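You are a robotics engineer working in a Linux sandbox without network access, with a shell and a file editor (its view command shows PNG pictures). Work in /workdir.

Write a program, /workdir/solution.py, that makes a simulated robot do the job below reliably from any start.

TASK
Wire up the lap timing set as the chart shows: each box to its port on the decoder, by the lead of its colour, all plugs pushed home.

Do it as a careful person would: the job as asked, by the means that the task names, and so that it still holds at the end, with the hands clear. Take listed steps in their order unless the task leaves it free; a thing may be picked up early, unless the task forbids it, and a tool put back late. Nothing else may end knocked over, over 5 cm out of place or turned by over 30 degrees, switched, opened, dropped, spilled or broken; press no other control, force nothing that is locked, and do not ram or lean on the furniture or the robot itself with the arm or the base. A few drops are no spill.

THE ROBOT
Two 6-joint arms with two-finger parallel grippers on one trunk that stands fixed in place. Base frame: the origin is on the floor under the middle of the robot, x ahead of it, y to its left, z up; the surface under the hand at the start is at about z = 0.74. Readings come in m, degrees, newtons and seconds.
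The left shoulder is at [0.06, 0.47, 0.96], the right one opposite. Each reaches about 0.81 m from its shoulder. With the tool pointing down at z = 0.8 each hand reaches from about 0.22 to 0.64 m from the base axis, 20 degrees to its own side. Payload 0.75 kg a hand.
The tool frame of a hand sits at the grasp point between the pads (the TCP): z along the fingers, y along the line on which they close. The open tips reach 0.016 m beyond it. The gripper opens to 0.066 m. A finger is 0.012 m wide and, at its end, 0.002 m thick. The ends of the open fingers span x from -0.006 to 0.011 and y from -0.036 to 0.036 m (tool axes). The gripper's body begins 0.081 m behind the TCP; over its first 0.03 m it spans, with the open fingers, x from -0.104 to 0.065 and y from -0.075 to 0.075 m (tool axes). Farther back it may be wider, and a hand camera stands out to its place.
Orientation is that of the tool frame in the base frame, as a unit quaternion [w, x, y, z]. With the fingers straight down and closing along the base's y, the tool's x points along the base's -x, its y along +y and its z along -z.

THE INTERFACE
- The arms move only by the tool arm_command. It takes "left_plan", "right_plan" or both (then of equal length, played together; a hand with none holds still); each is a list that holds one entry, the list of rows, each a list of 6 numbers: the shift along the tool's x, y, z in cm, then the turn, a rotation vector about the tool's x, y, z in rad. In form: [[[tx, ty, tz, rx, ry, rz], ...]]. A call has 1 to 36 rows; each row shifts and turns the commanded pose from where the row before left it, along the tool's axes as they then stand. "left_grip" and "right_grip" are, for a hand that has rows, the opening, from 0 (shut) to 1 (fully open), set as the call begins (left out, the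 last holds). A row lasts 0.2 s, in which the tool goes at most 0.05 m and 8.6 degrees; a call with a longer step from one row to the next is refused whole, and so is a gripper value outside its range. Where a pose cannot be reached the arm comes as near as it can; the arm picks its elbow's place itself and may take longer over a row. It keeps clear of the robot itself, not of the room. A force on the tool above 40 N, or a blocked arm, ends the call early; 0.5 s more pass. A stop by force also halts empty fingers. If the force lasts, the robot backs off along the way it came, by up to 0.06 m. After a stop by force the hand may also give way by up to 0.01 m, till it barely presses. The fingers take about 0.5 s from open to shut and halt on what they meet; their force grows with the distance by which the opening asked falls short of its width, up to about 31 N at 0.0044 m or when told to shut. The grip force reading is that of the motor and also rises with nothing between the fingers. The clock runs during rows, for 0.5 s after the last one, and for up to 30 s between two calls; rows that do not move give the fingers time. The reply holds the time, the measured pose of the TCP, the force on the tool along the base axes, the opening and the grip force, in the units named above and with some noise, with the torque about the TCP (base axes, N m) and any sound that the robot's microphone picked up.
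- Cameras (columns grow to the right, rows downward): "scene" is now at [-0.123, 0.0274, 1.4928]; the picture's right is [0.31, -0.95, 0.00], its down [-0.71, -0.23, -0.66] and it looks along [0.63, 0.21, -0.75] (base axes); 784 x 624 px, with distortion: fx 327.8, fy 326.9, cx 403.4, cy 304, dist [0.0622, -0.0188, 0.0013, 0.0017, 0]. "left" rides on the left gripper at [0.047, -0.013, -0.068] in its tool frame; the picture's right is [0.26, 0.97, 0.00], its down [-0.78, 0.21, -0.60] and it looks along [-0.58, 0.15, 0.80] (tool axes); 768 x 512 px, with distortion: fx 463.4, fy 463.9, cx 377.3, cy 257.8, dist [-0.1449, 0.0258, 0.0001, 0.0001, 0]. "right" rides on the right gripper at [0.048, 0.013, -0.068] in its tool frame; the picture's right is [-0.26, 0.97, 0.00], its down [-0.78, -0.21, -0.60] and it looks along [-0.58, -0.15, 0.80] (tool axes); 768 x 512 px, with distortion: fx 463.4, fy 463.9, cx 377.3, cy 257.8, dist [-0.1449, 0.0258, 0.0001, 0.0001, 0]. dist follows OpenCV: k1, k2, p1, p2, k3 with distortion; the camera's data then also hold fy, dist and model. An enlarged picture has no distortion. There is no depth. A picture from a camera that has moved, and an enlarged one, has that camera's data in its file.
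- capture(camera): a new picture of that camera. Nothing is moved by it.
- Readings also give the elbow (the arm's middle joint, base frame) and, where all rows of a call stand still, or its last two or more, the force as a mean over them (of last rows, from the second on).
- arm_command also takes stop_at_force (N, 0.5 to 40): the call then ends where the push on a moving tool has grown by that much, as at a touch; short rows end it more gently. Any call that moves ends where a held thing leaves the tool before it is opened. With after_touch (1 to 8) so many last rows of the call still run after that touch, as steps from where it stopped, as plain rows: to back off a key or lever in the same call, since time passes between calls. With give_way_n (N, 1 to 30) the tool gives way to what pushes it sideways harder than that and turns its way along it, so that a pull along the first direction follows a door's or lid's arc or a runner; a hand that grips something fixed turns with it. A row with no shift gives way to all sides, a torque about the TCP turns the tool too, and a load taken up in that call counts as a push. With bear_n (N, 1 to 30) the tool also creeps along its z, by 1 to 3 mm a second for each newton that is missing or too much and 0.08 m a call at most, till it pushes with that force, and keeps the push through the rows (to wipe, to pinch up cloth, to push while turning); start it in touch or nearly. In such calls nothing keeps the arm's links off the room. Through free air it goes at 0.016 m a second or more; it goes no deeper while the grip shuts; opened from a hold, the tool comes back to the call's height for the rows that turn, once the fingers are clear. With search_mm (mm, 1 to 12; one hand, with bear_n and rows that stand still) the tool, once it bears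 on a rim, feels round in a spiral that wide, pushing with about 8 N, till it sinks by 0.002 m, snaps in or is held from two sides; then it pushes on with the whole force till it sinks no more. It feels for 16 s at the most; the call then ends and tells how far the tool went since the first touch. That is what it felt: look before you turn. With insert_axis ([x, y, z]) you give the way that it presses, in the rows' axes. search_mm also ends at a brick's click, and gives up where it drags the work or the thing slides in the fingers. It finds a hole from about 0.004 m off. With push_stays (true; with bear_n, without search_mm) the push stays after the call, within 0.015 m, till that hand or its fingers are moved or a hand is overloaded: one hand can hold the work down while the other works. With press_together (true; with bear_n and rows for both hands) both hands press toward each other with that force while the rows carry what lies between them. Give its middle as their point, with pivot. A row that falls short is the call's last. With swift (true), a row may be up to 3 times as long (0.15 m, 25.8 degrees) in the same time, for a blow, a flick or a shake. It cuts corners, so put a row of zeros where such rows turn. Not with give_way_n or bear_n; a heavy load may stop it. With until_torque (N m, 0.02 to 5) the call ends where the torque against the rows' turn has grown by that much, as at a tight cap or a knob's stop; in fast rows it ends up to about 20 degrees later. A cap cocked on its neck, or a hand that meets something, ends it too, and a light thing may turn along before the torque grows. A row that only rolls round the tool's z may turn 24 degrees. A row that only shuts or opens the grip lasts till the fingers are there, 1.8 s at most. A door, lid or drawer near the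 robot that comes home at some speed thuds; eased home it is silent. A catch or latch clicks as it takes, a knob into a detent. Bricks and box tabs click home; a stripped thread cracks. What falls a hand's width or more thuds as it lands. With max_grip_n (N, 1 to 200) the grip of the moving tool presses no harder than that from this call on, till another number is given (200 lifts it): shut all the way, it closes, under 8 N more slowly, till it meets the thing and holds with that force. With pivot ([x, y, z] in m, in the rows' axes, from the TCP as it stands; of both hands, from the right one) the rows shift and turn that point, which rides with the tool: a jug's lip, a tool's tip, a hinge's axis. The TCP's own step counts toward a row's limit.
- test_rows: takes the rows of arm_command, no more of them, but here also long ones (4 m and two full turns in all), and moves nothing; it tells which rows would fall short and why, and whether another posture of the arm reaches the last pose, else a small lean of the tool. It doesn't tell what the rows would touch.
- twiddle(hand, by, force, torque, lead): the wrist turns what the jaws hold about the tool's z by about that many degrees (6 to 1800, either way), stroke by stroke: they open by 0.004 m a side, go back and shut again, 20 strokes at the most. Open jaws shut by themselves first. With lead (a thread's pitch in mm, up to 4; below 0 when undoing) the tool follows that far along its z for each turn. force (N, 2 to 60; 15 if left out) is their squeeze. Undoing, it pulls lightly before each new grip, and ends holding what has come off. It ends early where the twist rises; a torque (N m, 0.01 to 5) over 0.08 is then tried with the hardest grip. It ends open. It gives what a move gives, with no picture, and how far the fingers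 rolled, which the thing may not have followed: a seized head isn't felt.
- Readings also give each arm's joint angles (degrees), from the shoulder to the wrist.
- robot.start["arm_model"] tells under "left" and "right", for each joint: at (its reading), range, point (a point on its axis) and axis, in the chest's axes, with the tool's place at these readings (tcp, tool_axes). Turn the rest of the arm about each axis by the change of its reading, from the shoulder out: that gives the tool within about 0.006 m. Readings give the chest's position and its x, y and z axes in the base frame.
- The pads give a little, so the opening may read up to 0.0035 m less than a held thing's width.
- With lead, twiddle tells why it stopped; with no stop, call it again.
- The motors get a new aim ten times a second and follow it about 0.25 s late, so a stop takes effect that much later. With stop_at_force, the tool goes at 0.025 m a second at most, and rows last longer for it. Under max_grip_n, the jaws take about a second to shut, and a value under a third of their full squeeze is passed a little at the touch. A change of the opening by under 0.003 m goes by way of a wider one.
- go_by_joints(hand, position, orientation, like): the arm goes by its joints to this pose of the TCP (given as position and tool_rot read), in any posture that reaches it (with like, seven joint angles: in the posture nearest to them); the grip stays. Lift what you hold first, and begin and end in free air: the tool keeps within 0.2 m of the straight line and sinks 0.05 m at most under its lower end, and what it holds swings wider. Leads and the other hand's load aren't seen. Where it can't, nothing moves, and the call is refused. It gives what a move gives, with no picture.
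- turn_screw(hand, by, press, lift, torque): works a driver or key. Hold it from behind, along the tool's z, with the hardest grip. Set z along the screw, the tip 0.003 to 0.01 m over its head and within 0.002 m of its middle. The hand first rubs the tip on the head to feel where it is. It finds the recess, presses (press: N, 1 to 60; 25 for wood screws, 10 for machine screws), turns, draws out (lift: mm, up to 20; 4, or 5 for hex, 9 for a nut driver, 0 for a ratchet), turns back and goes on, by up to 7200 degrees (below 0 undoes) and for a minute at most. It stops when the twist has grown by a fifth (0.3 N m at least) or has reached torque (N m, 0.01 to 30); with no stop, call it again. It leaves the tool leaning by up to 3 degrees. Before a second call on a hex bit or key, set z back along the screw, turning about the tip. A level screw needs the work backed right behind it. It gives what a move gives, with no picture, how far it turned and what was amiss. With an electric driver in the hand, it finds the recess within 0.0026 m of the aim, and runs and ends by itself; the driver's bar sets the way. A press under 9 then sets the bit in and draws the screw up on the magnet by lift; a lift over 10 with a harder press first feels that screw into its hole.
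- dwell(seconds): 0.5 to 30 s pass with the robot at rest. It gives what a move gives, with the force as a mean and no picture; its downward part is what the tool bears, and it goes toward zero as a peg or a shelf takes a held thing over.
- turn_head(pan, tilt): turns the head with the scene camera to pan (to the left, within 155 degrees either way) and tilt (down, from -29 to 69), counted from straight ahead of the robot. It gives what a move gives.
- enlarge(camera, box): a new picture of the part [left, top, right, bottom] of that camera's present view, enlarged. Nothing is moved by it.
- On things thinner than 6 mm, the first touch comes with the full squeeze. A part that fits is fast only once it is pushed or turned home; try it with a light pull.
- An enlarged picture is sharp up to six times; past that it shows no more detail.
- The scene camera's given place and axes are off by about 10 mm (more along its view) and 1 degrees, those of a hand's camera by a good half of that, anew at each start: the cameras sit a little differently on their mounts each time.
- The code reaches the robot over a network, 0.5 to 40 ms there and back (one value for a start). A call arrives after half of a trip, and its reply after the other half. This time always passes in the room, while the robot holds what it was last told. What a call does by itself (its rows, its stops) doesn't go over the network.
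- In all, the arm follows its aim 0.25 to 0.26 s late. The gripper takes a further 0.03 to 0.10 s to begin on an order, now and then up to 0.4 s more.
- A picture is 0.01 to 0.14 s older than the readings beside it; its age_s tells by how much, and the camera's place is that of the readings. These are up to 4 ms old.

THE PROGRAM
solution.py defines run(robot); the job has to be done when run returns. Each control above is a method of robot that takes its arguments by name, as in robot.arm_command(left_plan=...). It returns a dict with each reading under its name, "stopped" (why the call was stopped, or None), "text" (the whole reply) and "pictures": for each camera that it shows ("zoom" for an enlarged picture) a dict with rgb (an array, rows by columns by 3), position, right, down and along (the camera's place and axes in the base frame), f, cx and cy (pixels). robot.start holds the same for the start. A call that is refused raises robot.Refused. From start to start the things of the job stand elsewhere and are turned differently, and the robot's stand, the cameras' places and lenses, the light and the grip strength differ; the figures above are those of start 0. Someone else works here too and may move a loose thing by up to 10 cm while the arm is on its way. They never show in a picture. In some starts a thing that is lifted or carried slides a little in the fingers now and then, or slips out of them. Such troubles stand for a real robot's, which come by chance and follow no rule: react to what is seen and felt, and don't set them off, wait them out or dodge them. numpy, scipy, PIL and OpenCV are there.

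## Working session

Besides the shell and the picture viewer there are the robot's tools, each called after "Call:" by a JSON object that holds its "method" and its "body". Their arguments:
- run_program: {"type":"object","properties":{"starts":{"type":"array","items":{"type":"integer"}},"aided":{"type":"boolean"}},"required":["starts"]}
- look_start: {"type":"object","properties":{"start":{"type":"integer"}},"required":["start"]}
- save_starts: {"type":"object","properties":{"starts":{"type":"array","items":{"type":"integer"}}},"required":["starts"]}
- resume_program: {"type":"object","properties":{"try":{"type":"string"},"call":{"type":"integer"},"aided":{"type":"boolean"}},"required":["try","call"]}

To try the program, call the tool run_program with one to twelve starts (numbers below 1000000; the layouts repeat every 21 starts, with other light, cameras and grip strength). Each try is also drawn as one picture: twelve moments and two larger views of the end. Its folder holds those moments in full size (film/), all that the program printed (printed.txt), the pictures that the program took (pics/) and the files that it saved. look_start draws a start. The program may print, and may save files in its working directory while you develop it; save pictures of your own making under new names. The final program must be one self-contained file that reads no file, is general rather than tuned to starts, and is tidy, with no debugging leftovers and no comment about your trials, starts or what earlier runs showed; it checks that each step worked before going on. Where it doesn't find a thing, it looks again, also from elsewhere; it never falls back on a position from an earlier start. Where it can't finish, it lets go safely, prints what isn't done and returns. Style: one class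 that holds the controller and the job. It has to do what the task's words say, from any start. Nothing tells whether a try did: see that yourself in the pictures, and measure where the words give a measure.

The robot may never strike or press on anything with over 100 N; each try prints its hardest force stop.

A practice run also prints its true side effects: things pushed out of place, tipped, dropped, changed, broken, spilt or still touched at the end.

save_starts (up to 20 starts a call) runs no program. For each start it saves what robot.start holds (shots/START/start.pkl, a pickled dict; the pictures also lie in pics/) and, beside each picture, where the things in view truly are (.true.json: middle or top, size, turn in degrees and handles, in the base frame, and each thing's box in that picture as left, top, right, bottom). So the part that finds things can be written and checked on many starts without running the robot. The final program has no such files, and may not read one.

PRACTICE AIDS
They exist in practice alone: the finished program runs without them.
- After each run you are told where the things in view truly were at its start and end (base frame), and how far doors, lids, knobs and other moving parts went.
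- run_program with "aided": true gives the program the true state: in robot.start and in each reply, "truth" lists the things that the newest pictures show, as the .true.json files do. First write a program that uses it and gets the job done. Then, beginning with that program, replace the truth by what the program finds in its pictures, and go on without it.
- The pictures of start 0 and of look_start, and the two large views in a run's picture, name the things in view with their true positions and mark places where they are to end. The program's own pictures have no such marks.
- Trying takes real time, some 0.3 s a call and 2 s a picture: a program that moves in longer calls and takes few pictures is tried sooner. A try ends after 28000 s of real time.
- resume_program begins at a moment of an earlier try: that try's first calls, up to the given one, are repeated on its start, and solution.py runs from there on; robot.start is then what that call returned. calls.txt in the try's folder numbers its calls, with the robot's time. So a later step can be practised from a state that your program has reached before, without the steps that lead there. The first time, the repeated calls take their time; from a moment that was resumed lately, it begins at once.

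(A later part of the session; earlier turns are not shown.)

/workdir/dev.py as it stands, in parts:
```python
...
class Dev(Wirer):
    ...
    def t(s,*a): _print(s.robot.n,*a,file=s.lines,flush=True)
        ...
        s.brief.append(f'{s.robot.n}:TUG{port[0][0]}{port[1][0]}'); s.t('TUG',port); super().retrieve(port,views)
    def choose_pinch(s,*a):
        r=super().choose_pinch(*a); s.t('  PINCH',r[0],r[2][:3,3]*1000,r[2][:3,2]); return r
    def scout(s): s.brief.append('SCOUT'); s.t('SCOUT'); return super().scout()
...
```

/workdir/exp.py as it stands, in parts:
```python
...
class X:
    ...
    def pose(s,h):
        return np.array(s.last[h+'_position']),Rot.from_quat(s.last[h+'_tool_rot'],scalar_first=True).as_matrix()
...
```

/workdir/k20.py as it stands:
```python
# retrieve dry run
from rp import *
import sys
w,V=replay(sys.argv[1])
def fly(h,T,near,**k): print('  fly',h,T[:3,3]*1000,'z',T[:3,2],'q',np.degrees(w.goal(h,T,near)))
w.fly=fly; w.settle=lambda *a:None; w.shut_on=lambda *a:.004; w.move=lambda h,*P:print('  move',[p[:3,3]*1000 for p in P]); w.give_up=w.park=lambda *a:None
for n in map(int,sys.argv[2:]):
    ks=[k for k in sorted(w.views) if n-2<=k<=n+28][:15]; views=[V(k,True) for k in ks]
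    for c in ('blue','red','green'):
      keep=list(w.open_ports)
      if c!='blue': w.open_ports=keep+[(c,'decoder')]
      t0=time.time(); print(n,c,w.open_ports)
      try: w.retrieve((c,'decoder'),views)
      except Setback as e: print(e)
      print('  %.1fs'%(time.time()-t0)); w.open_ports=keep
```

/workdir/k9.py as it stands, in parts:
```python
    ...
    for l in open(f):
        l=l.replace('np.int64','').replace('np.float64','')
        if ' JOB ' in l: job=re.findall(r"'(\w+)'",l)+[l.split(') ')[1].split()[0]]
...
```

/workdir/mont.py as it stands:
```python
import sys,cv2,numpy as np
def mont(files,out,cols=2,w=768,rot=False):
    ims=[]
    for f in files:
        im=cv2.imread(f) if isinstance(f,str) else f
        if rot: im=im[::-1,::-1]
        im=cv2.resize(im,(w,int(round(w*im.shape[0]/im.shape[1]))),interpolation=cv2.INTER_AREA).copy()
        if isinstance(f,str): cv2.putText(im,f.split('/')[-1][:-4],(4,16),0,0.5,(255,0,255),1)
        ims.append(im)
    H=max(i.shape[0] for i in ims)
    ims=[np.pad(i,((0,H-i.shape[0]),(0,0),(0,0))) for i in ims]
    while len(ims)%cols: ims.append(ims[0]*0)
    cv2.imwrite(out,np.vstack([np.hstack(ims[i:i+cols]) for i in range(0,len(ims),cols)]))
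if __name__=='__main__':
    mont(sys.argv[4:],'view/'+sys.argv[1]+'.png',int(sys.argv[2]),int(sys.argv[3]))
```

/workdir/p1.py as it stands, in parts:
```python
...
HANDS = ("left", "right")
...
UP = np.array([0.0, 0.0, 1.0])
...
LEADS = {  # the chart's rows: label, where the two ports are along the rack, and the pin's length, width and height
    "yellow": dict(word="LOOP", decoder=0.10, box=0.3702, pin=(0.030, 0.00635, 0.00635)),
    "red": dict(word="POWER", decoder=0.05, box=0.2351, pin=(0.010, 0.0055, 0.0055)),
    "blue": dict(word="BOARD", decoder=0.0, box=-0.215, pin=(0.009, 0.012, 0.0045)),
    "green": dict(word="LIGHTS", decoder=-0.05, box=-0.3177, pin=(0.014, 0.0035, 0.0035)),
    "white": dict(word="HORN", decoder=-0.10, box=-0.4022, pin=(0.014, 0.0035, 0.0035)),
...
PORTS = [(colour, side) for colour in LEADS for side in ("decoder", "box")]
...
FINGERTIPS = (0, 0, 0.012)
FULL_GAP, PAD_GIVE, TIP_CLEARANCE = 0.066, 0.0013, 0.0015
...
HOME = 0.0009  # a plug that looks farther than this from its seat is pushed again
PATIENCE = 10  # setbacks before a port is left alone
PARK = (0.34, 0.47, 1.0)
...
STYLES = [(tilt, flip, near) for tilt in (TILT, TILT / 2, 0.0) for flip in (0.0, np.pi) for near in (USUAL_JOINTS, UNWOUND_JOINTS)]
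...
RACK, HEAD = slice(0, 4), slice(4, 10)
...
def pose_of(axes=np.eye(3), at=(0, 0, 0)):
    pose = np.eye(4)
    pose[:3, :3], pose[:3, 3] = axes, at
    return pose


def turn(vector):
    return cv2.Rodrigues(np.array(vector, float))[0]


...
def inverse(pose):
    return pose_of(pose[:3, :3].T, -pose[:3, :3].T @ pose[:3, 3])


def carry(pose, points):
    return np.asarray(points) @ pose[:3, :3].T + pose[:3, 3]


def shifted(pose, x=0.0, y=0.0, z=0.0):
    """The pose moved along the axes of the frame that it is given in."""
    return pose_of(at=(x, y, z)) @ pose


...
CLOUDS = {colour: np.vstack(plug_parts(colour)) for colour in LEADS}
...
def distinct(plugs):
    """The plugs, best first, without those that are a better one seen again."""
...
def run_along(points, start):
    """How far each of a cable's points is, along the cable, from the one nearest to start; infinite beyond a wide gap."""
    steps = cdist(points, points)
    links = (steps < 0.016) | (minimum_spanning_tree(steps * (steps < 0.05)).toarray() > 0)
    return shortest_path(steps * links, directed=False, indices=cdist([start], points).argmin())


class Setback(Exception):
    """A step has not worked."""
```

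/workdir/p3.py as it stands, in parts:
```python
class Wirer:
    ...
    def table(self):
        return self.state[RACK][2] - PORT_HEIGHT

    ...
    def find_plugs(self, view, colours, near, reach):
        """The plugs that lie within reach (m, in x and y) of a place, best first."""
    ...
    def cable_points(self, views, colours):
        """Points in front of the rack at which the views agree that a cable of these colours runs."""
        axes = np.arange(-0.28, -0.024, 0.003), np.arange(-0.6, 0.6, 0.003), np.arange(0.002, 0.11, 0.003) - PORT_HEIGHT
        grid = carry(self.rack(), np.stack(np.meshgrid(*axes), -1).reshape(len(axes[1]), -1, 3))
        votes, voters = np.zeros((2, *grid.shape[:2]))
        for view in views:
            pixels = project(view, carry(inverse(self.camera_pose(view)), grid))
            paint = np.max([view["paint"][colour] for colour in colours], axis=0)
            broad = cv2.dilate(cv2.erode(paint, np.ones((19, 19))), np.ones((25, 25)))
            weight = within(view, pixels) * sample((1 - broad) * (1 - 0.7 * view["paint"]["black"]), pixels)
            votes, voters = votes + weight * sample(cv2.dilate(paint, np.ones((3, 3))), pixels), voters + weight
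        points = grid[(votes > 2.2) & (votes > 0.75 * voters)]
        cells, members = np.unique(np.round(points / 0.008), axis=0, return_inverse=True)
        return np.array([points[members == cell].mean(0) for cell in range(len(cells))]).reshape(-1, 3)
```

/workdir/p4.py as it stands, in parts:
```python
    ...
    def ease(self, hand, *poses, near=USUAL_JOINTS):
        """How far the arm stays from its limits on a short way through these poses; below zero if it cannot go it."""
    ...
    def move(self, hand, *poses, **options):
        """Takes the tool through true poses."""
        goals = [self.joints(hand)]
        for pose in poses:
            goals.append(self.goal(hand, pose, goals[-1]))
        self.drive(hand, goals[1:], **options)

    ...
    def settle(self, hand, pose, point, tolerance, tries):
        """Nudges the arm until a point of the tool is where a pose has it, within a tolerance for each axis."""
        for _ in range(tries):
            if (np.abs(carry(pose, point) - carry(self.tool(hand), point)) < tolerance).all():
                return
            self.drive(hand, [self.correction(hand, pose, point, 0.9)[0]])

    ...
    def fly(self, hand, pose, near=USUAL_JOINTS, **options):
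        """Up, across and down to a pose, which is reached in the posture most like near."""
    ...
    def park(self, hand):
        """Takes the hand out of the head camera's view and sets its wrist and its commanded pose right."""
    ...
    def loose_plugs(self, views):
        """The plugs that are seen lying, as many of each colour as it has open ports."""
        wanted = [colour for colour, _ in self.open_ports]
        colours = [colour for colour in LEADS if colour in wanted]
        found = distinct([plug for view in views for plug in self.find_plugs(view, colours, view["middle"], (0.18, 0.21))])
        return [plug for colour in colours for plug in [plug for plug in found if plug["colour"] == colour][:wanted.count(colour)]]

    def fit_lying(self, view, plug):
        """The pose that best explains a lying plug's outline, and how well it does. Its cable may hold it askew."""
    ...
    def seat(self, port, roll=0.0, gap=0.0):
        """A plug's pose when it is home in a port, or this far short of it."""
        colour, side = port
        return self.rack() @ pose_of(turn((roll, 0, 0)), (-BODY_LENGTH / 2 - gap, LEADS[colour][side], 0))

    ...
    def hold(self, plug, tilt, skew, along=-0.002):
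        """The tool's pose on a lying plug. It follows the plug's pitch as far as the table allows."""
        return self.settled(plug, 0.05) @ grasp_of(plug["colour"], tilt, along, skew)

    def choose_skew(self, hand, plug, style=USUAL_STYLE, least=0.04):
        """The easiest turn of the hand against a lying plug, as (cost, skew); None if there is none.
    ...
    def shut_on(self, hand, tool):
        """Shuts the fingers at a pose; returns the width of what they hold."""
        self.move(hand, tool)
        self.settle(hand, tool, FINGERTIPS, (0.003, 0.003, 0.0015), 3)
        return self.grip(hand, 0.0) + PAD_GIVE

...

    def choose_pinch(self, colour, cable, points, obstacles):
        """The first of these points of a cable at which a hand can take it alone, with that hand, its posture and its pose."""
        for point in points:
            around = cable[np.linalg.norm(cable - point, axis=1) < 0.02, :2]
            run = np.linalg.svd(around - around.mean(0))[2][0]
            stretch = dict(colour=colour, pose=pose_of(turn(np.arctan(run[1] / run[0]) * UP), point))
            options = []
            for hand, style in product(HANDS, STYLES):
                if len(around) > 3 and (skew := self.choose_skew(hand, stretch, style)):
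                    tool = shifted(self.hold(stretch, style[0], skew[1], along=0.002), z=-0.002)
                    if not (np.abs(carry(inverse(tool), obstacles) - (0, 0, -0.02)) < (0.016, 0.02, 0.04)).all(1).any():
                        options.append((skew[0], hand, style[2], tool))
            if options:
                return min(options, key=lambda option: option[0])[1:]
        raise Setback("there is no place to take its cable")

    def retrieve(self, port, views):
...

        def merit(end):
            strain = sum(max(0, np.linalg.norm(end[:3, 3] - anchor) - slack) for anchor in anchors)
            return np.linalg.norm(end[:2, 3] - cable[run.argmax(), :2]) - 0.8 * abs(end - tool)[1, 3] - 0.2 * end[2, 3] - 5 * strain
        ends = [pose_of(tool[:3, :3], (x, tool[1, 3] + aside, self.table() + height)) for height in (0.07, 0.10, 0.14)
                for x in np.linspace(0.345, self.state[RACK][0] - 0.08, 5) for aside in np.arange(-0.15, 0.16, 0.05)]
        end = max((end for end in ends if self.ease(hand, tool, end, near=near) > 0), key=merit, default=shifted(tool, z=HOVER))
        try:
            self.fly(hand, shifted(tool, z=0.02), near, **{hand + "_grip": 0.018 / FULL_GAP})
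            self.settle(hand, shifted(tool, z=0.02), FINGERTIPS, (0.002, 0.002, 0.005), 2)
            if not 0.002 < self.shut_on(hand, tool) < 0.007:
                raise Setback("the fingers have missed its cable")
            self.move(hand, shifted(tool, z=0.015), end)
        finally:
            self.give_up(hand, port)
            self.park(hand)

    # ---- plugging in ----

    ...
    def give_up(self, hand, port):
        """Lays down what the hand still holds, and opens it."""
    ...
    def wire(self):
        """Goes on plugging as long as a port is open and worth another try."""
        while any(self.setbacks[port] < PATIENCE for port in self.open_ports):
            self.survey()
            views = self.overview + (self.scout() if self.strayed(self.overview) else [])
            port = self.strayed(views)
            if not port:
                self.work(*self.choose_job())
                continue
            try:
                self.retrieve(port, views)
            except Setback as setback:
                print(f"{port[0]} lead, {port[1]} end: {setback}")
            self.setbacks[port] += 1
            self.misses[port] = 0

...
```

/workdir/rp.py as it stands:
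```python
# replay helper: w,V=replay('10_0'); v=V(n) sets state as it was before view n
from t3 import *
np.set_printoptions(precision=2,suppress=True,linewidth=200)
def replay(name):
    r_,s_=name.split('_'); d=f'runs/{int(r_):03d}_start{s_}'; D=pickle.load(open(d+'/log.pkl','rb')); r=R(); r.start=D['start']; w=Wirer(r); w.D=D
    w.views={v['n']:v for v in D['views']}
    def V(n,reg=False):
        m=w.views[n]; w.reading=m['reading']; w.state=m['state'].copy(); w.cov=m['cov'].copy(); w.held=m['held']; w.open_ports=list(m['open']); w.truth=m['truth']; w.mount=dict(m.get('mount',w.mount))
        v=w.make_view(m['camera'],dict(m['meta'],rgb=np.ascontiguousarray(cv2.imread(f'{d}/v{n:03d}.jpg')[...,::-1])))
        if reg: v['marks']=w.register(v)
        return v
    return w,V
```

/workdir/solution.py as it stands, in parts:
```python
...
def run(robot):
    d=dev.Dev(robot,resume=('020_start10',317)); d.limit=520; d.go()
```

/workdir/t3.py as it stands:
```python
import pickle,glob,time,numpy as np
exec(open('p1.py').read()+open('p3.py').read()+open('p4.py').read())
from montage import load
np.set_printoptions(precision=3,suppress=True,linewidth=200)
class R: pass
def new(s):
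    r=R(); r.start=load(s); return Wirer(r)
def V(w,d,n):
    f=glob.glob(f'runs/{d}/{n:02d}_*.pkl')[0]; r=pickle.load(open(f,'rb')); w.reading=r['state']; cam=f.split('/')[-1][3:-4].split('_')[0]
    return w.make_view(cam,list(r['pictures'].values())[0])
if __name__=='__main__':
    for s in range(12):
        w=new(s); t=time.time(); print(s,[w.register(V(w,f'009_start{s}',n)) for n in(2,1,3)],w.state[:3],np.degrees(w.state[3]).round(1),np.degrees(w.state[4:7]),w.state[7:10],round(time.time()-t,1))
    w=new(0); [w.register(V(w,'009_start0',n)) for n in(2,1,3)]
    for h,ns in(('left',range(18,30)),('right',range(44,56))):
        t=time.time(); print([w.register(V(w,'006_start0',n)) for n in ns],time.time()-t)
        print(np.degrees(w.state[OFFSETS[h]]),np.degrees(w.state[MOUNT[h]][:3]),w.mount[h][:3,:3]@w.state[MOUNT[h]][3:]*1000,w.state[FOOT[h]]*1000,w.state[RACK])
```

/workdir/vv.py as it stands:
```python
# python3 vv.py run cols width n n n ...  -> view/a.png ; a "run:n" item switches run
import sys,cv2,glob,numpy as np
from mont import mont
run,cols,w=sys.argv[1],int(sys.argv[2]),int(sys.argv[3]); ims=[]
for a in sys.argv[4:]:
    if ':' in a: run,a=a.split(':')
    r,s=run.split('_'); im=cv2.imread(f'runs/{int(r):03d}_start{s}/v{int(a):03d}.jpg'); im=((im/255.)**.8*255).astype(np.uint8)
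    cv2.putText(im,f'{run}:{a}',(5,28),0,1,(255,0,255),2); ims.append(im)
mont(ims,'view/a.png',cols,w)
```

View /workdir/view/a.png

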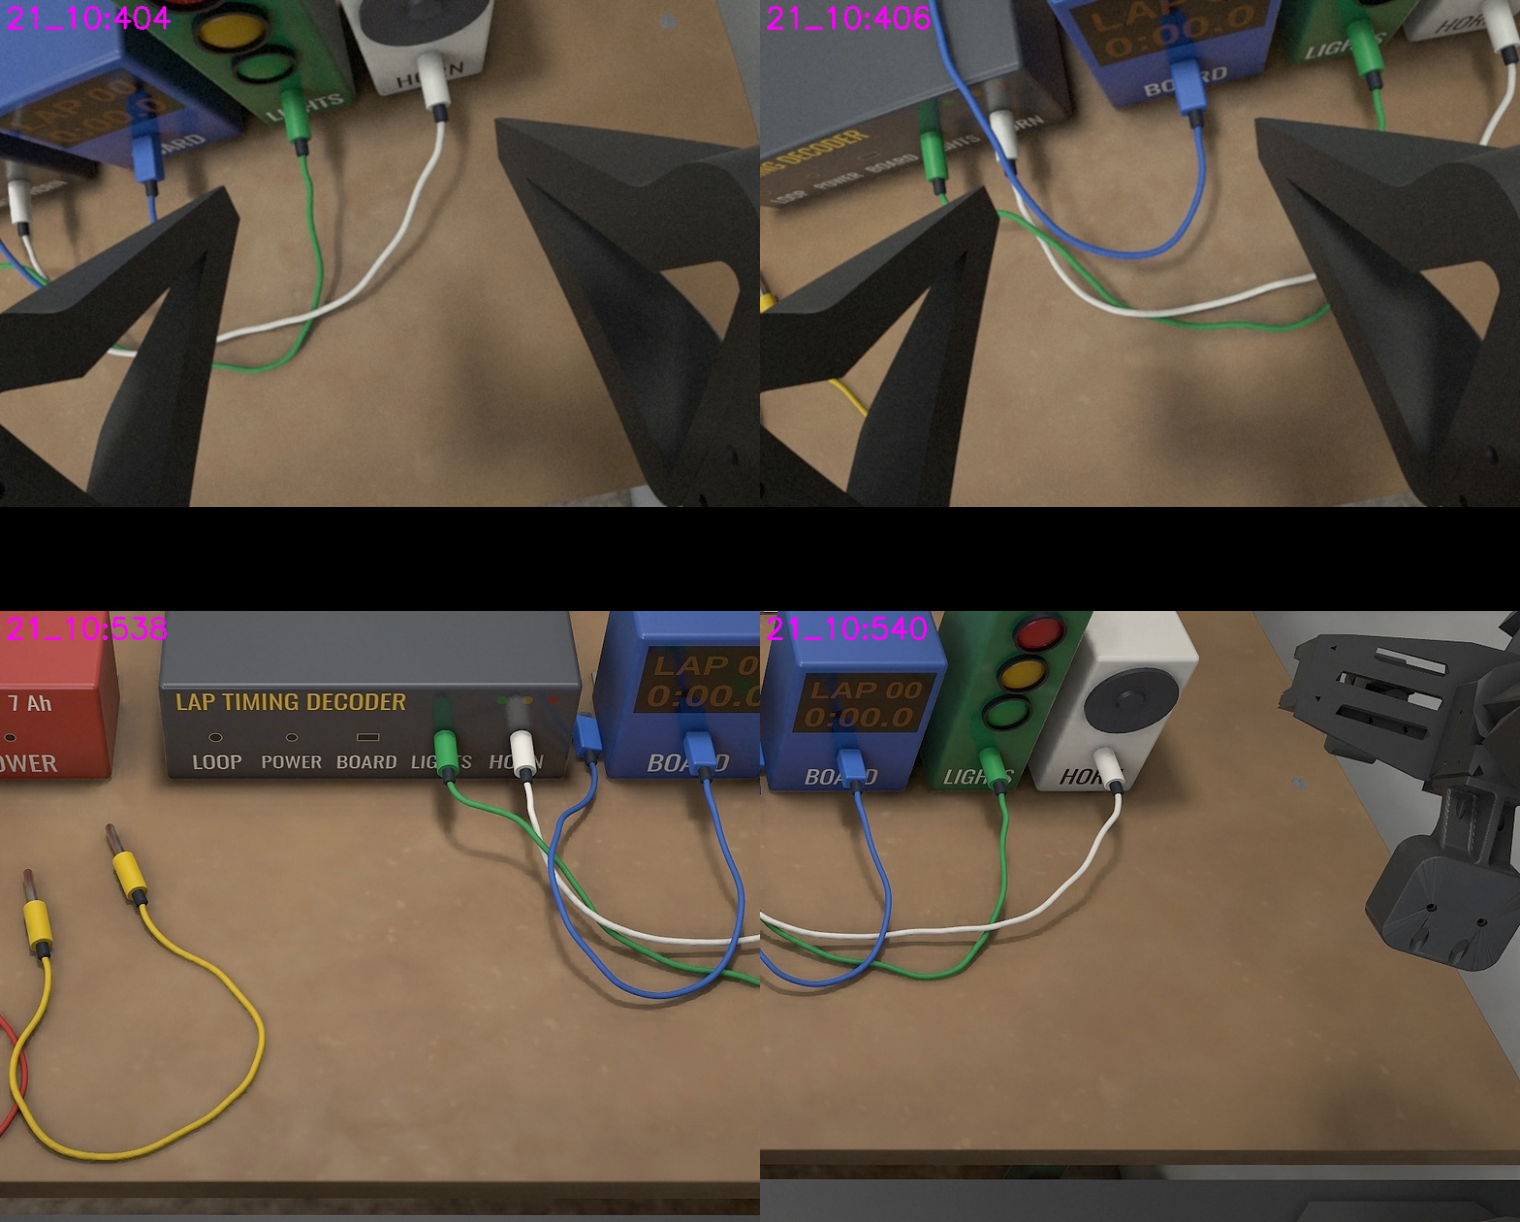

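```bash
cd /workdir && python3 - <<'E'
p1=open('p1.py').read(); p3=open('p3.py').read(); p4=open('p4.py').read(); d=open('dev.py').read()
def sub(s,a,b):
    assert s.count(a)==1,(a,s.count(a)); return s.replace(a,b)
p4=sub(p4,'''            around = cable[np.linalg.norm(cable - point, axis=1) < 0.02, :2]
            run = np.linalg.svd(around - around.mean(0))[2][0]
            stretch = dict(colour=colour, pose=pose_of(turn(np.arctan(run[1] / run[0]) * UP), point))
            options = []
''','''            around = cable[np.linalg.norm((cable - point) * (1, 1, 0.6), axis=1) < 0.018]
            run = np.linalg.svd((around - around.mean(0))[:, :2])[2][0]
            stretch = dict(colour=colour, pose=pose_of(turn(np.arctan(run[1] / run[0]) * UP), around.mean(0)))
            depth, options = np.clip(stretch["pose"][2, 3] - self.table() - 0.012, 0, 0.012), []
''')
p4=sub(p4,'''                    tool = shifted(self.hold(stretch, style[0], skew[1], along=0.002), z=-0.002)
''','''                    tool = shifted(self.hold(stretch, style[0], skew[1], along=0.002), z=-0.002) @ pose_of(at=(0, 0, depth))
''')
p4=sub(p4,'''            self.fly(hand, shifted(tool, z=0.02), near, **{hand + "_grip": 0.018 / FULL_GAP})
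            self.settle(hand, shifted(tool, z=0.02), FINGERTIPS, (0.002, 0.002, 0.005), 2)
''','''            self.fly(hand, shifted(tool, z=0.03), near, **{hand + "_grip": 0.02 / FULL_GAP})
            self.settle(hand, shifted(tool, z=0.03), FINGERTIPS, (0.002, 0.002, 0.005), 2)
''')
p4=sub(p4,'''        found = distinct([plug for view in views for plug in self.find_plugs(view, colours, view["middle"], (0.18, 0.21))])
''','''        found = distinct([plug for view in views for plug in self.find_plugs(view, colours, view["middle"], (0.18, 0.21))
                          if plug["score"] > 0.9 or view["camera"] not in HANDS or self.fit_lying(view, plug)[1] > 0.45])
''')
p1=sub(p1,"PATIENCE = 10  # setbacks before a port is left alone","PATIENCE = 20  # setbacks before a port is left alone; three times as many end the job")
p4=sub(p4,'''        while any(self.setbacks[port] < PATIENCE for port in self.open_ports):
''','''        while any(self.setbacks[port] < PATIENCE for port in self.open_ports) and sum(self.setbacks.values()) < 3 * PATIENCE:
''')
open('p1.py','w').write(p1); open('p3.py','w').write(p3); open('p4.py','w').write(p4); open('dev.py','w').write(d)
E
cat > k21.py <<'E'
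from rp import *
import sys
w,V=replay('21_10')
for n in (320,357,426,463):
    ks=[k for k in sorted(w.views) if n<k<=n+28][:12]
    pts=[(x,o*y) for o in (1,-1) for x,y in ((0.42, 0.42), (0.42, 0.24), (0.40, 0.06), (0.28, 0.06), (0.28, 0.24), (0.34, 0.55))]
    for k,m in zip(ks,pts):
        v=V(k,True)
        for p in w.find_plugs(v,['blue','red','yellow'],(m[0]+.03,m[1]),(.18,.21)):
            print(k,p['colour'][0],np.round(p['pose'][:2,3]*1000),'%.2f q %.2f'%(p['score'],w.fit_lying(v,p)[1]),end=' | ')
    print()
E
python3 k21.py
```

```text
322 r [379. 304.] 1.46 q 0.70 | 324 y [401. 159.] 1.40 q 0.61 | 324 r [410. 249.] 1.38 q 0.88 | 324 y [440. 105.] 1.37 q 0.70 | 324 r [379. 304.] 1.36 q 0.82 | 326 y [440. 104.] 1.33 q 0.82 | 328 y [402. 159.] 1.42 q 0.75 | 328 y [439. 105.] 0.95 q 0.78 | 328 r [409. 251.] 0.74 q 0.00 | 330 y [442. 105.] 1.45 q 0.80 | 330 r [412. 249.] 1.44 q 0.82 | 330 y [403. 159.] 1.44 q 0.75 | 330 r [382. 305.] 1.40 q 0.69 | 336 b [ 514. -226.] 0.66 q 0.00 | 338 b [ 506. -130.] 0.70 q 0.00 | 338 b [ 505. -263.] 0.69 q 0.00 | 342 y [442. 105.] 1.43 q 0.73 | 
359 r [379. 304.] 1.45 q 0.80 | 361 r [412. 250.] 1.39 q 0.90 | 361 y [441. 105.] 1.39 q 0.68 | 361 y [401. 159.] 1.39 q 0.61 | 361 r [381. 305.] 1.34 q 0.90 | 363 y [441. 105.] 1.34 q 0.82 | 365 y [403. 159.] 1.44 q 0.77 | 365 y [441. 105.] 1.00 q 0.69 | 365 r [411. 251.] 0.83 q 0.00 | 367 y [442. 105.] 1.46 q 0.79 | 367 y [403. 159.] 1.44 q 0.68 | 367 r [413. 250.] 1.44 q 0.88 | 367 r [381. 305.] 1.39 q 0.81 | 373 b [ 514. -226.] 0.69 q 0.40 | 375 b [ 506. -131.] 0.66 q 0.00 | 379 y [443. 106.] 1.43 q 0.64 | 
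428 r [379. 304.] 1.45 q 0.84 | 430 r [412. 250.] 1.39 q 0.79 | 430 y [401. 159.] 1.38 q 0.64 | 430 y [440. 105.] 1.37 q 0.66 | 430 r [381. 305.] 1.33 q 0.97 | 432 y [441. 105.] 1.33 q 0.82 | 434 y [404. 160.] 1.42 q 0.73 | 434 y [441. 105.] 0.99 q 0.75 | 434 r [410. 251.] 0.80 q 0.00 | 436 y [442. 105.] 1.46 q 0.79 | 436 y [403. 159.] 1.44 q 0.72 | 436 r [413. 250.] 1.43 q 0.82 | 436 r [381. 305.] 1.40 q 0.80 | 442 b [ 514. -225.] 0.65 q 0.00 | 444 b [ 503. -137.] 0.76 q 0.34 | 444 b [ 506. -264.] 0.65 q 0.33 | 448 y [443. 106.] 1.43 q 0.75 | 
465 r [378. 304.] 1.42 q 0.82 | 467 r [412. 250.] 1.38 q 0.89 | 467 y [440. 105.] 1.38 q 0.67 | 467 y [402. 160.] 1.37 q 0.68 | 467 r [379. 304.] 1.34 q 0.88 | 469 y [441. 105.] 1.34 q 0.79 | 471 y [402. 159.] 1.43 q 0.78 | 471 y [440. 105.] 0.97 q 0.71 | 471 r [410. 251.] 0.77 q 0.00 | 473 y [442. 105.] 1.46 q 0.80 | 473 y [403. 159.] 1.44 q 0.69 | 473 r [413. 250.] 1.42 q 0.87 | 473 r [381. 305.] 1.41 q 0.83 | 479 b [ 514. -224.] 0.70 q 0.00 | 481 b [ 503. -137.] 0.77 q 0.36 | 485 y [443. 106.] 1.43 q 0.71 | 
```

```bash
cd /workdir && sed -i 's/self.fit_lying(view, plug)\[1\] > 0.45\]/self.fit_lying(view, plug)[1] > 0.5]/' p4.py && sed -i 's/d.limit=520/d.limit=470/' solution.py && cat solution.py
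```

```text
import sys; sys.path.insert(0,'/workdir')
import dev
def run(robot):
    d=dev.Dev(robot,resume=('020_start10',317)); d.limit=470; d.go()
```

Call:
{"method": "resume_program", "body": {"try": "020_start10", "call": 317, "aided": true}}

```text
start 10: the program ran to its end; ended at 628 s after 155 calls; force stops 0; side effects: none; picture: runs/022_start10/film.png
truly, at the start (base frame, m): yellow lead middle [0.32, 0.095, 0.745]; yellow plug middle [0.416, 0.16, 0.747], turned -76.0 degrees; yellow plug middle [0.455, 0.107, 0.747], turned -70.0 degrees; red lead middle [0.3, 0.224, 0.743]; red plug middle [0.384, 0.302, 0.747], turned -61.0 degrees; red plug middle [0.415, 0.247, 0.747], turned -69.0 degrees; blue lead middle [0.314, -0.187, 0.743]; blue plug middle [0.428, -0.206, 0.746], turned -116.0 degrees; blue plug middle [0.401, -0.263, 0.746], turned -116.0 degrees; green lead middle [0.354, -0.314, 0.743]; green plug middle [0.477, -0.272, 0.747], turned -121.0 degrees; green plug middle [0.444, -0.326, 0.747], turned -121.0 degrees; white lead middle [0.347, 0.033, 0.743]; white plug middle [0.461, -0.001, 0.747], turned -122.0 degrees; white plug middle [0.426, -0.055, 0.747], turned -122.0 degrees
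truly, at the end (base frame, m): yellow lead middle [0.322, 0.09, 0.744]; yellow plug middle [0.416, 0.16, 0.747], turned -75.0 degrees; yellow plug middle [0.454, 0.107, 0.747], turned -67.0 degrees; red lead middle [0.3, 0.224, 0.743]; red plug middle [0.384, 0.302, 0.747], turned -61.0 degrees; red plug middle [0.415, 0.247, 0.747], turned -69.0 degrees; blue lead middle [0.433, -0.199, 0.764]; blue plug middle [0.573, -0.199, 0.75], turned -87.0 degrees; blue plug middle [0.511, -0.26, 0.786], turned -105.0 degrees; green lead middle [0.419, -0.252, 0.762]; green plug middle [0.517, -0.1, 0.785], turned -89.0 degrees; green plug middle [0.517, -0.368, 0.785], turned -91.0 degrees; white lead middle [0.422, -0.291, 0.764]; white plug middle [0.516, -0.15, 0.785], turned -90.0 degrees; white plug middle [0.516, -0.452, 0.785], turned -91.0 degrees
Traceback (most recent call last):
  File "/workdir/dev.py", line 118, in go
    try: (what or Dev.run)(s)
         ~~~~~~~~~~~~~~~~~^^^
  File "core", line 1541, in run
  File "core", line 1528, in wire
  File "/workdir/dev.py", line 110, in work
    if s.robot.n>s.limit: raise RuntimeError('too many calls')
                          ^^^^^^^^^^^^^^^^^^^^^^^^^^^^^^^^^^^^
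RuntimeError: too many calls

SCOUT 348:TUGbd SCOUT 388:TUGbd SCOUT 429:TUGbd SCOUT 472:bdS+there_is_no_place_to_lay_plug | calls 472 cpu 63 t 627.8
```

```bash
cd /workdir && grep -v "look marks" runs/022_start10/trace.txt | awk '!/drive/ || ($1>348 && $1<357) || ($1>388 && $1<398) || ($1>429 && $1<440)' | sed 's/np.int64//; s/  */ /g; s/ dq \[[^]]*\]//; s/r(3.*y(44[^)]*)//' | cut -c1-150 | head -56; ls runs/022_start10/v*.jpg | sed 's/.*v//; s/.jpg//' | tr '\n' ' '
```

```text
320 SURVEY [26, 11, 7] 
320 SCOUT
348 SURVEY [26, 11, 7, 9, 24, 22, 0, 11, 5, 10, 22, 25, 5, 10, 7] 
348 TUG ('blue', 'decoder')
348 PINCH right [ 494.4 -157.3 824.4] [ 0.6 0.2 -0.8]
349 drive r [ 493 -155 852] err [-2.1 0.5 -3.3] rot 0.4 q [ 43 28 103 124 -24 74] F [-11.4, -9.1, 3.9] 
350 drive r [ 492 -154 851] err [-0.9 0.5 -1.6] rot 0.5 q [ 43 28 102 125 -24 72] F [-2.0, -1.9, -7.4] 
351 drive r [ 493 -154 822] err [ 0.5 -2.6 -0.8] rot 0.3 q [ 43 31 104 114 -21 84] F [1.1, 2.8, 4.6] 
352 grip 0.0 0.0011
353 drive r [ 346 -154 883] err [ 6.3 -8.5 -2. ] rot 1.4 q [ 60 11 124 115 -33 97] F [15.5, 10.1, -10.8] 
354 grip 0.027 0.0274
355 drive r [ 327 -161 919] err [-3.7 4.4 4.4] rot 0.9 q [ 64 3 125 123 -37 90] F [7.3, 11.1, -4.4] 
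356 drive r [ 340 -470 1000] err [-0.2 1.7 0.9] rot 0.8 q [ 16 -35 142 147 -43 54] F [1.6, 1.2, -9.7] 
360 SURVEY [25, 11, 7] 
360 SCOUT
388 SURVEY [25, 11, 7, 10, 22, 22, 0, 11, 5, 9, 20, 24, 6, 10, 8] 
388 TUG ('blue', 'decoder')
388 PINCH right [ 496.6 -150.5 821. ] [ 0.5 -0.4 -0.8]
389 drive r [ 497 -150 854] err [-3.6 1.4 -8.6] rot 0.9 q [ 51 48 66 136 -76 109] F [-13.8, -15.6, 2.4] 
390 drive r [ 497 -151 855] err [-1.3 0.9 -6.7] rot 0.6 q [ 51 48 66 136 -76 109] F [3.2, 4.1, -5.6] 
391 drive r [ 497 -151 855] err [-1.8 0.2 -3.1] rot 0.4 q [ 51 47 67 136 -76 109] F [7.4, 9.2, -6.8] 
392 drive r [ 497 -150 824] err [-0.6 1. 0.9] rot 0.5 q [ 51 50 67 135 -74 112] F [-3.5, -3.2, 5.2] 
393 grip 0.0 0.0015
394 drive r [ 496 -150 909] err [-0.7 -0.7 -1.9] rot 0.2 q [ 51 43 64 136 -81 104] F [-0.8, -1.7, -8.7] 
395 grip 0.027 0.0274
396 drive r [ 482 -138 941] err [ 1.4 1.7 -0.9] rot 0.5 q [ 53 42 60 137 -86 102] F [-1.1, -2.8, -8.0] 
397 drive r [ 340 -470 1000] err [-2.2 1.1 8.2] rot 1.6 q [ 16 -36 142 146 -44 55] F [11.4, 5.6, 3.7] 
401 SURVEY [26, 11, 7] 
401 SCOUT
429 SURVEY [26, 11, 7, 10, 22, 22, 0, 11, 5, 10, 23, 24, 6, 9, 8] 
429 TUG ('blue', 'decoder')
429 PINCH right [ 442.8 -125.7 780.3] [ 0.3 -0. -0.9]
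430 drive r [ 441 -128 808] err [-2.4 -1.7 -2.8] rot 0.4 q [ 49 37 89 155 -47 68] F [-11.3, -11.0, 4.0] 
431 drive r [ 441 -129 808] err [2.5 2.7 1.9] rot 0.5 q [ 49 37 88 155 -47 68] F [0.3, -0.2, -7.5] 
432 drive r [ 442 -128 808] err [1.7 1.6 1.6] rot 0.4 q [ 49 37 88 155 -47 68] F [7.1, 8.1, -5.7] 
433 drive r [ 441 -127 778] err [-1.3 -0.8 -3.4] rot 0.3 q [ 49 40 89 153 -44 70] F [-0.1, 0.0, 4.6] 
434 drive r [ 441 -128 777] err [-2.7 -0.2 -3.6] rot 0.6 q [ 49 40 89 153 -44 70] F [-0.9, -2.5, -8.1] 
435 drive r [ 442 -127 778] err [ 0.3 1.9 -0.1] rot 0.2 q [ 49 40 88 153 -44 70] F [2.5, 3.3, -8.9] 
436 grip 0.0 0.0008
437 drive r [ 345 -127 811] err [1.7 1.7 0.9] rot 0.2 q [ 59 28 104 150 -44 83] F [9.3, 14.2, -5.6] 
438 grip 0.027 0.027
439 drive r [ 336 -124 851] err [0.2 0.4 1.7] rot 0.4 q [ 60 22 104 152 -49 81] F [4.6, 5.4, -8.0] 
444 SURVEY [26, 11, 7] 
444 SCOUT
472 SURVEY [26, 11, 7, 9, 24, 23, 0, 12, 5, 9, 24, 24, 6, 10, 7]  b(513,-221,-92|0.9)
472 ORDER bry 
472 JOB ('blue', 'decoder') None [ 513.1 -221. ] -92
472 PRINT blue lead, decoder end: there is no place to lay the plug
472 Traceback (most recent call last):
 File "/workdir/dev.py", line 118, in go
 try: (what or Dev.run)(s)
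 ~~~~~~~~~~~~~~~~~^^^
 File "core", line 1541, in run
 File "core", line 1528, in wire
 File "/workdir/dev.py", line 110, in work
 if s.robot.n>s.limit: raise RuntimeError('too many calls')
318 319 320 322 324 326 328 330 332 336 338 340 342 344 346 358 359 360 362 364 366 368 370 372 376 378 380 382 384 386 399 400 401 403 405 407 409 411 413 417 419 421 423 425 427 442 443 444 446 448 450 452 454 456 460 462 464 466 468 470 
```

```bash
cd /workdir && python3 vv.py 22_10 3 620 358 399 442 378 419 462
```

```text
(no output)
```

View /workdir/view/a.png

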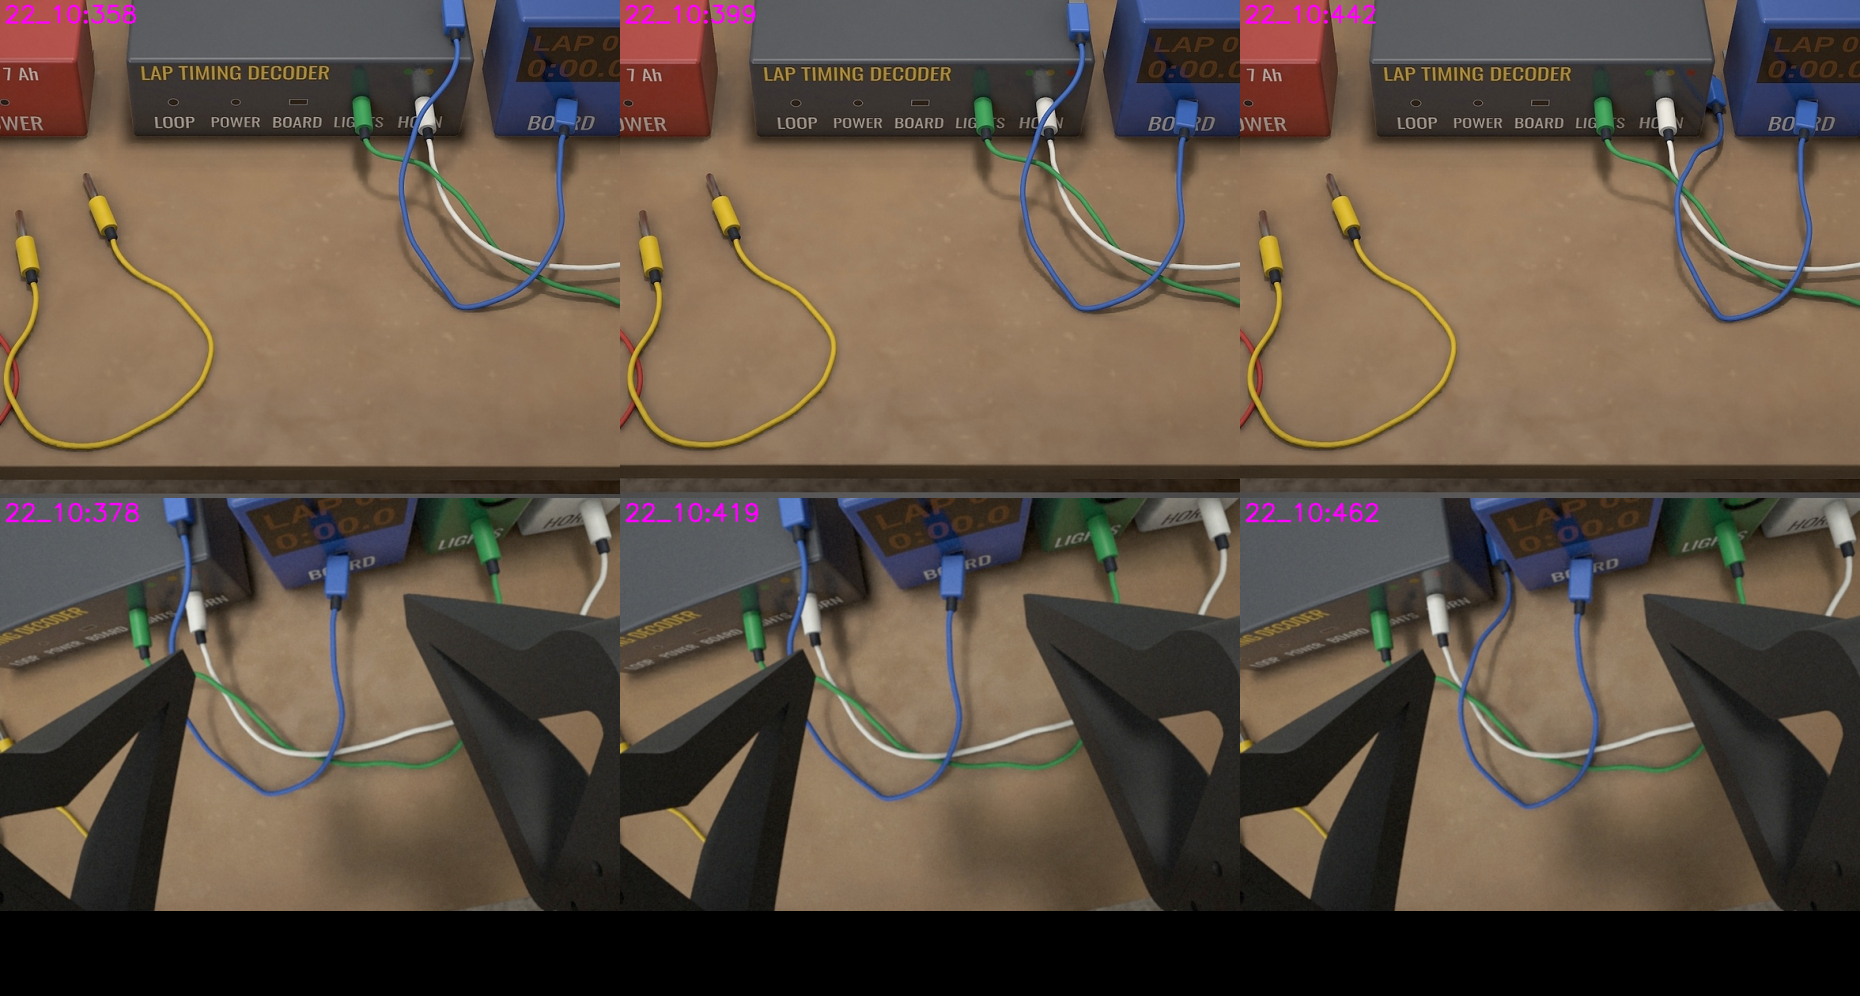

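```bash
cd /workdir && python3 - <<'E'
p4=open('p4.py').read(); d=open('dev.py').read()
def sub(s,a,b):
    assert s.count(a)==1,(a,s.count(a)); return s.replace(a,b)
a=p4.index("    def choose_pinch("); b=p4.index("    # ---- plugging in ----")
p4=p4[:a]+'''    def pinches(self, colour, cable, point, obstacles):
        """The ways to take a cable alone near one of its points, easiest first: a hand, its posture and its pose."""
        around = cable[np.linalg.norm((cable - point) * (1, 1, 0.6), axis=1) < 0.018]
        run = np.linalg.svd((around - around.mean(0))[:, :2])[2][0]
        stretch = dict(colour=colour, pose=pose_of(turn(np.arctan2(run[1] * np.sign(run[0]), abs(run[0])) * UP), around.mean(0)))
        depth, options = np.clip(stretch["pose"][2, 3] - self.table() - 0.012, 0, 0.008), []
        for hand, style in product(HANDS, STYLES):
            if len(around) > 3 and (skew := self.choose_skew(hand, stretch, style)):
                tool = shifted(self.hold(stretch, style[0], skew[1], along=0.002), z=-0.002) @ pose_of(at=(0, 0, depth))
                if not (np.abs(carry(inverse(tool), obstacles) - (0, 0, -0.022)) < (0.012, 0.018, 0.04)).all(1).any():
                    options.append((skew[0], hand, style[2], tool))
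        return [option[1:] for option in sorted(options, key=lambda option: option[0])]

    def choose_pull(self, port, views):
        """How to draw a port's plug into the open by its cable, without tugging at the lead's other end:
        a hand, its posture, its pose on the cable and its pose afterwards."""
        colour, homed = port[0], [other for other in PORTS if other not in self.open_ports]
        cable, others = (self.cable_points(views, colours) for colours in ([colour], set(LEADS) - {colour}))
        if len(cable) < 10:
            raise Setback("its cable is not to be seen")
        obstacles = np.vstack([others] + [carry(self.seat(other), CLOUDS[other[0]]) for other in homed])
        anchors = [carry(self.seat(other), (-0.025, 0, 0)) for other in homed if other[0] == colour]
        run = run_along(cable, anchors[0] if anchors else cable[cable[:, 0].argmin()])
        cable, run = cable[np.isfinite(run)], run[np.isfinite(run)]
        lost = cable[run.argmax()]
        ends = np.array([(x, lost[1] + aside, self.table() + 0.03) for aside in np.arange(-0.15, 0.16, 0.03)
                         for x in np.linspace(0.35, self.state[RACK][0] - 0.08, 5)])
        merits = np.linalg.norm((ends - lost)[:, :2], axis=1) - 0.4 * np.abs(ends - lost)[:, 1]
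        merits += sum(0.15 * np.abs(ends - anchor)[:, 1] for anchor in anchors)
        for reach in np.arange(run.max() - 0.01 * (self.setbacks[port] % 3), 0.05 * len(anchors), -0.012):
            point = cable[np.abs(run - reach).argmin()]
            for hand, near, tool in self.pinches(colour, cable, point, obstacles):
                for end in ends[np.argsort(-merits)]:
                    pulled = pose_of(tool[:3, :3], end)
                    if (np.linalg.norm(end - lost) > np.linalg.norm(point - lost) + 0.06
                            and all(np.linalg.norm(end - anchor) < 0.85 * reach for anchor in anchors)
                            and self.ease(hand, tool, pulled, near=near) > 0):
                        return hand, near, tool, pulled
        raise Setback("there is no place to take its cable")

    def retrieve(self, port, views):
        """Draws a plug that cannot be seen or reached out into the open by its cable."""
        hand, near, tool, pulled = self.choose_pull(port, views)
        try:
            self.fly(hand, shifted(tool, z=0.03), near, **{hand + "_grip": 0.02 / FULL_GAP})
            self.settle(hand, shifted(tool, z=0.03), FINGERTIPS, (0.002, 0.002, 0.005), 2)
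            if not 0.0016 < self.shut_on(hand, tool) < 0.007:
                raise Setback("the fingers have missed its cable")
            self.move(hand, shifted(tool, z=0.015), shifted(pulled, z=0.03), pulled)
        finally:
            self.give_up(hand, port)
            self.park(hand)

'''+p4[b:]
p4=sub(p4,'''if plug["score"] > 0.9 or view["camera"] not in HANDS or''','''if view["camera"] not in HANDS or''')
d=sub(d,'''    def choose_pinch(s,*a):
        r=super().choose_pinch(*a); s.t('  PINCH',r[0],r[2][:3,3]*1000,r[2][:3,2]); return r''','''    def choose_pull(s,*a):
        r=super().choose_pull(*a); s.t('  PULL',r[0],r[2][:3,3]*1000,r[2][:3,2],r[3][:3,3]*1000); return r''')
open('p4.py','w').write(p4); open('dev.py','w').write(d)
E
sed -i "s/for c in ('blue','red','green')/for c in ('blue',)/" k20.py; python3 k20.py 22_10 320 360 444; python3 k20.py 20_10 679 846
```

```text
320 blue [('yellow', 'decoder'), ('yellow', 'box'), ('red', 'decoder'), ('red', 'box'), ('blue', 'decoder')]
  fly right [ 493.45 -157.85  856.91] z [ 0.62  0.16 -0.77] q [ 43.08  27.1  103.   124.54 -23.41  72.9 ]
  move [array([ 493.45, -157.85,  841.91]), array([ 350.  , -249.72,  801.96]), array([ 350.  , -249.72,  771.96])]
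  6.1s
360 blue [('yellow', 'decoder'), ('yellow', 'box'), ('red', 'decoder'), ('red', 'box'), ('blue', 'decoder')]
  fly right [ 489.6 -144.1  849.6] z [ 0.5  -0.4  -0.77] q [ 51.89  45.1   70.91 133.82 -71.89 107.56]
  move [array([ 489.6, -144.1,  834.6]), array([350.  ,  -6.53, 802.15]), array([350.  ,  -6.53, 772.15])]
  6.2s
444 blue [('yellow', 'decoder'), ('yellow', 'box'), ('red', 'decoder'), ('red', 'box'), ('blue', 'decoder')]
  fly right [ 415.77 -147.13  806.56] z [ 0.  0. -1.] q [ 43.19  37.32  84.98  -3.15  56.75 -98.57]
  move [array([ 415.77, -147.13,  791.56]), array([ 350.  , -249.42,  802.33]), array([ 350.  , -249.42,  772.33])]
  11.8s
679 blue [('blue', 'decoder')]
there is no place to take its cable
  6.0s
846 blue [('blue', 'decoder')]
  fly right [ 445.81 -191.99  875.97] z [ 0.13 -0.63 -0.77] q [ 49.29  46.69  62.44 -34.48  95.24 -49.2 ]
  move [array([ 445.81, -191.99,  860.97]), array([ 350.  , -375.38,  802.5 ]), array([ 350.  , -375.38,  772.5 ])]
  6.9s
```

```bash
cd /workdir && cat > k22.py <<'E'
from rp import *
import sys
w,V=replay(sys.argv[1]); n=int(sys.argv[2])
ks=[k for k in sorted(w.views) if n-2<=k<=n+28][:15]; views=[V(k,True) for k in ks]
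P=w.pinches
def pin(c,cable,point,ob):
    r=P(c,cable,point,ob); r0=P(c,cable,point,ob[:0]); print(np.round(point*1000),len(r0),len(r),[(h[0],np.round(t[:3,2],1)) for h,_,t in r[:2]]); return r
w.pinches=pin
try: w.choose_pull(('blue','decoder'),views)
except Setback as e: print(e)
E
python3 k22.py 22_10 444; python3 k22.py 20_10 679
```

```text
[490. -99. 789.] 0 0 []
[492. -99. 786.] 0 0 []
[492. -99. 786.] 0 0 []
[ 501. -185.  761.] 1 0 []
[ 501. -185.  765.] 1 0 []
[ 495. -177.  768.] 2 0 []
[ 486. -171.  774.] 3 1 [('r', array([ 0.3, -0. , -0.9]))]
[ 472. -166.  776.] 4 0 []
[ 464. -161.  776.] 4 0 []
[ 450. -156.  777.] 5 0 []
[ 441. -151.  777.] 5 0 []
[ 426. -150.  780.] 7 0 []
[ 416. -150.  776.] 7 1 [('r', array([ 0.,  0., -1.]))]
there is no place to take its cable
```

```bash
cd /workdir && python3 - <<'E'
p3=open('p3.py').read(); p4=open('p4.py').read()
def sub(s,a,b):
    assert s.count(a)==1,(a,s.count(a)); return s.replace(a,b)
p3=sub(p3,'''        return np.array([points[members == cell].mean(0) for cell in range(len(cells))]).reshape(-1, 3)
''','''        points = np.array([points[members == cell].mean(0) for cell in range(len(cells))]).reshape(-1, 3)
        return points[((cdist(points, points) < 0.016).sum(1) > 3) & (cdist(points, self.seated()) > 0.008).all(1)]

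    def seated(self):
        """Points along the plugs that are home."""
        line = [(x, 0, 0) for x in np.arange(-0.022, 0.015, 0.004)]
        return np.array([carry(self.seat(port), line) for port in PORTS if port not in self.open_ports]).reshape(-1, 3)
''')
p4=sub(p4,'''    def pinches(self, colour, cable, point, obstacles):
        """The ways to take a cable alone near one of its points, easiest first: a hand, its posture and its pose."""
''','''    def pinches(self, colour, cable, point, others):
        """The ways to take a cable near one of its points, and none of the others: a hand, its posture and its pose."""
''')
p4=sub(p4,'''        depth, options = np.clip(stretch["pose"][2, 3] - self.table() - 0.012, 0, 0.008), []
''','''        depth, options = np.clip(stretch["pose"][2, 3] - self.table() - 0.012, 0, 0.008), []
        clearances = ((others, (0.008, 0.011, 0.04)), (self.seated(), (0.02, 0.03, 0.048)))
''')
p4=sub(p4,'''                if not (np.abs(carry(inverse(tool), obstacles) - (0, 0, -0.022)) < (0.012, 0.018, 0.04)).all(1).any():
''','''                if not any((np.abs(carry(inverse(tool), points) - (0, 0, -0.022)) < room).all(1).any() for points, room in clearances):
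''')
p4=sub(p4,'''        colour, homed = port[0], [other for other in PORTS if other not in self.open_ports]
''','''        colour = port[0]
''')
p4=sub(p4,'''        obstacles = np.vstack([others] + [carry(self.seat(other), CLOUDS[other[0]]) for other in homed])
        anchors = [carry(self.seat(other), (-0.025, 0, 0)) for other in homed if other[0] == colour]
''','''        anchors = [carry(self.seat(other), (-0.025, 0, 0)) for other in PORTS if other[0] == colour and other not in self.open_ports]
''')
p4=sub(p4,"self.pinches(colour, cable, point, obstacles)","self.pinches(colour, cable, point, others)")
open('p3.py','w').write(p3); open('p4.py','w').write(p4)
E
python3 k22.py 22_10 444; python3 k22.py 20_10 679;  python3 k20.py 22_10 320 444; python3 k20.py 20_10 679
```

```text
[ 501. -185.  761.] 0 0 []
[ 495. -177.  768.] 0 0 []
[ 486. -171.  774.] 0 0 []
[ 472. -165.  771.] 0 0 []
[ 464. -161.  776.] 2 0 []
[ 453. -153.  780.] 5 0 []
[ 441. -151.  781.] 5 1 [('r', array([ 0.3, -0.1, -0.9]))]
[501. -40. 831.] 2 2 [('r', array([ 0.5,  0.4, -0.8])), ('r', array([ 0.5,  0.4, -0.8]))]
[489. -49. 830.] 2 2 [('r', array([ 0.4,  0.5, -0.8])), ('r', array([ 0.4,  0.5, -0.8]))]
[482. -56. 824.] 3 3 [('r', array([ 0.4,  0.5, -0.8])), ('r', array([ 0.4,  0.5, -0.8]))]
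320 blue [('yellow', 'decoder'), ('yellow', 'box'), ('red', 'decoder'), ('red', 'box'), ('blue', 'decoder')]
  fly right [ 493.45 -157.85  856.91] z [ 0.62  0.16 -0.77] q [ 43.08  27.1  103.   124.54 -23.41  72.9 ]
  move [array([ 493.45, -157.85,  841.91]), array([ 350.  , -303.72,  801.96]), array([ 350.  , -303.72,  771.96])]
  5.3s
444 blue [('yellow', 'decoder'), ('yellow', 'box'), ('red', 'decoder'), ('red', 'box'), ('blue', 'decoder')]
  fly right [ 439.06 -151.84  810.18] z [ 0.33 -0.08 -0.94] q [ 47.9   34.71  91.83 152.58 -48.36  78.01]
  move [array([ 439.06, -151.84,  795.18]), array([350.  , -64.91, 802.33]), array([350.  , -64.91, 772.33])]
  8.2s
679 blue [('blue', 'decoder')]
  fly right [481.83 -60.93 852.58] z [ 0.42  0.48 -0.77] q [ 43.77  34.03  91.34  10.98  14.33 162.94]
  move [array([481.83, -60.93, 837.58]), array([ 445.87, -189.99,  802.36]), array([ 445.87, -189.99,  772.36])]
  5.7s
```

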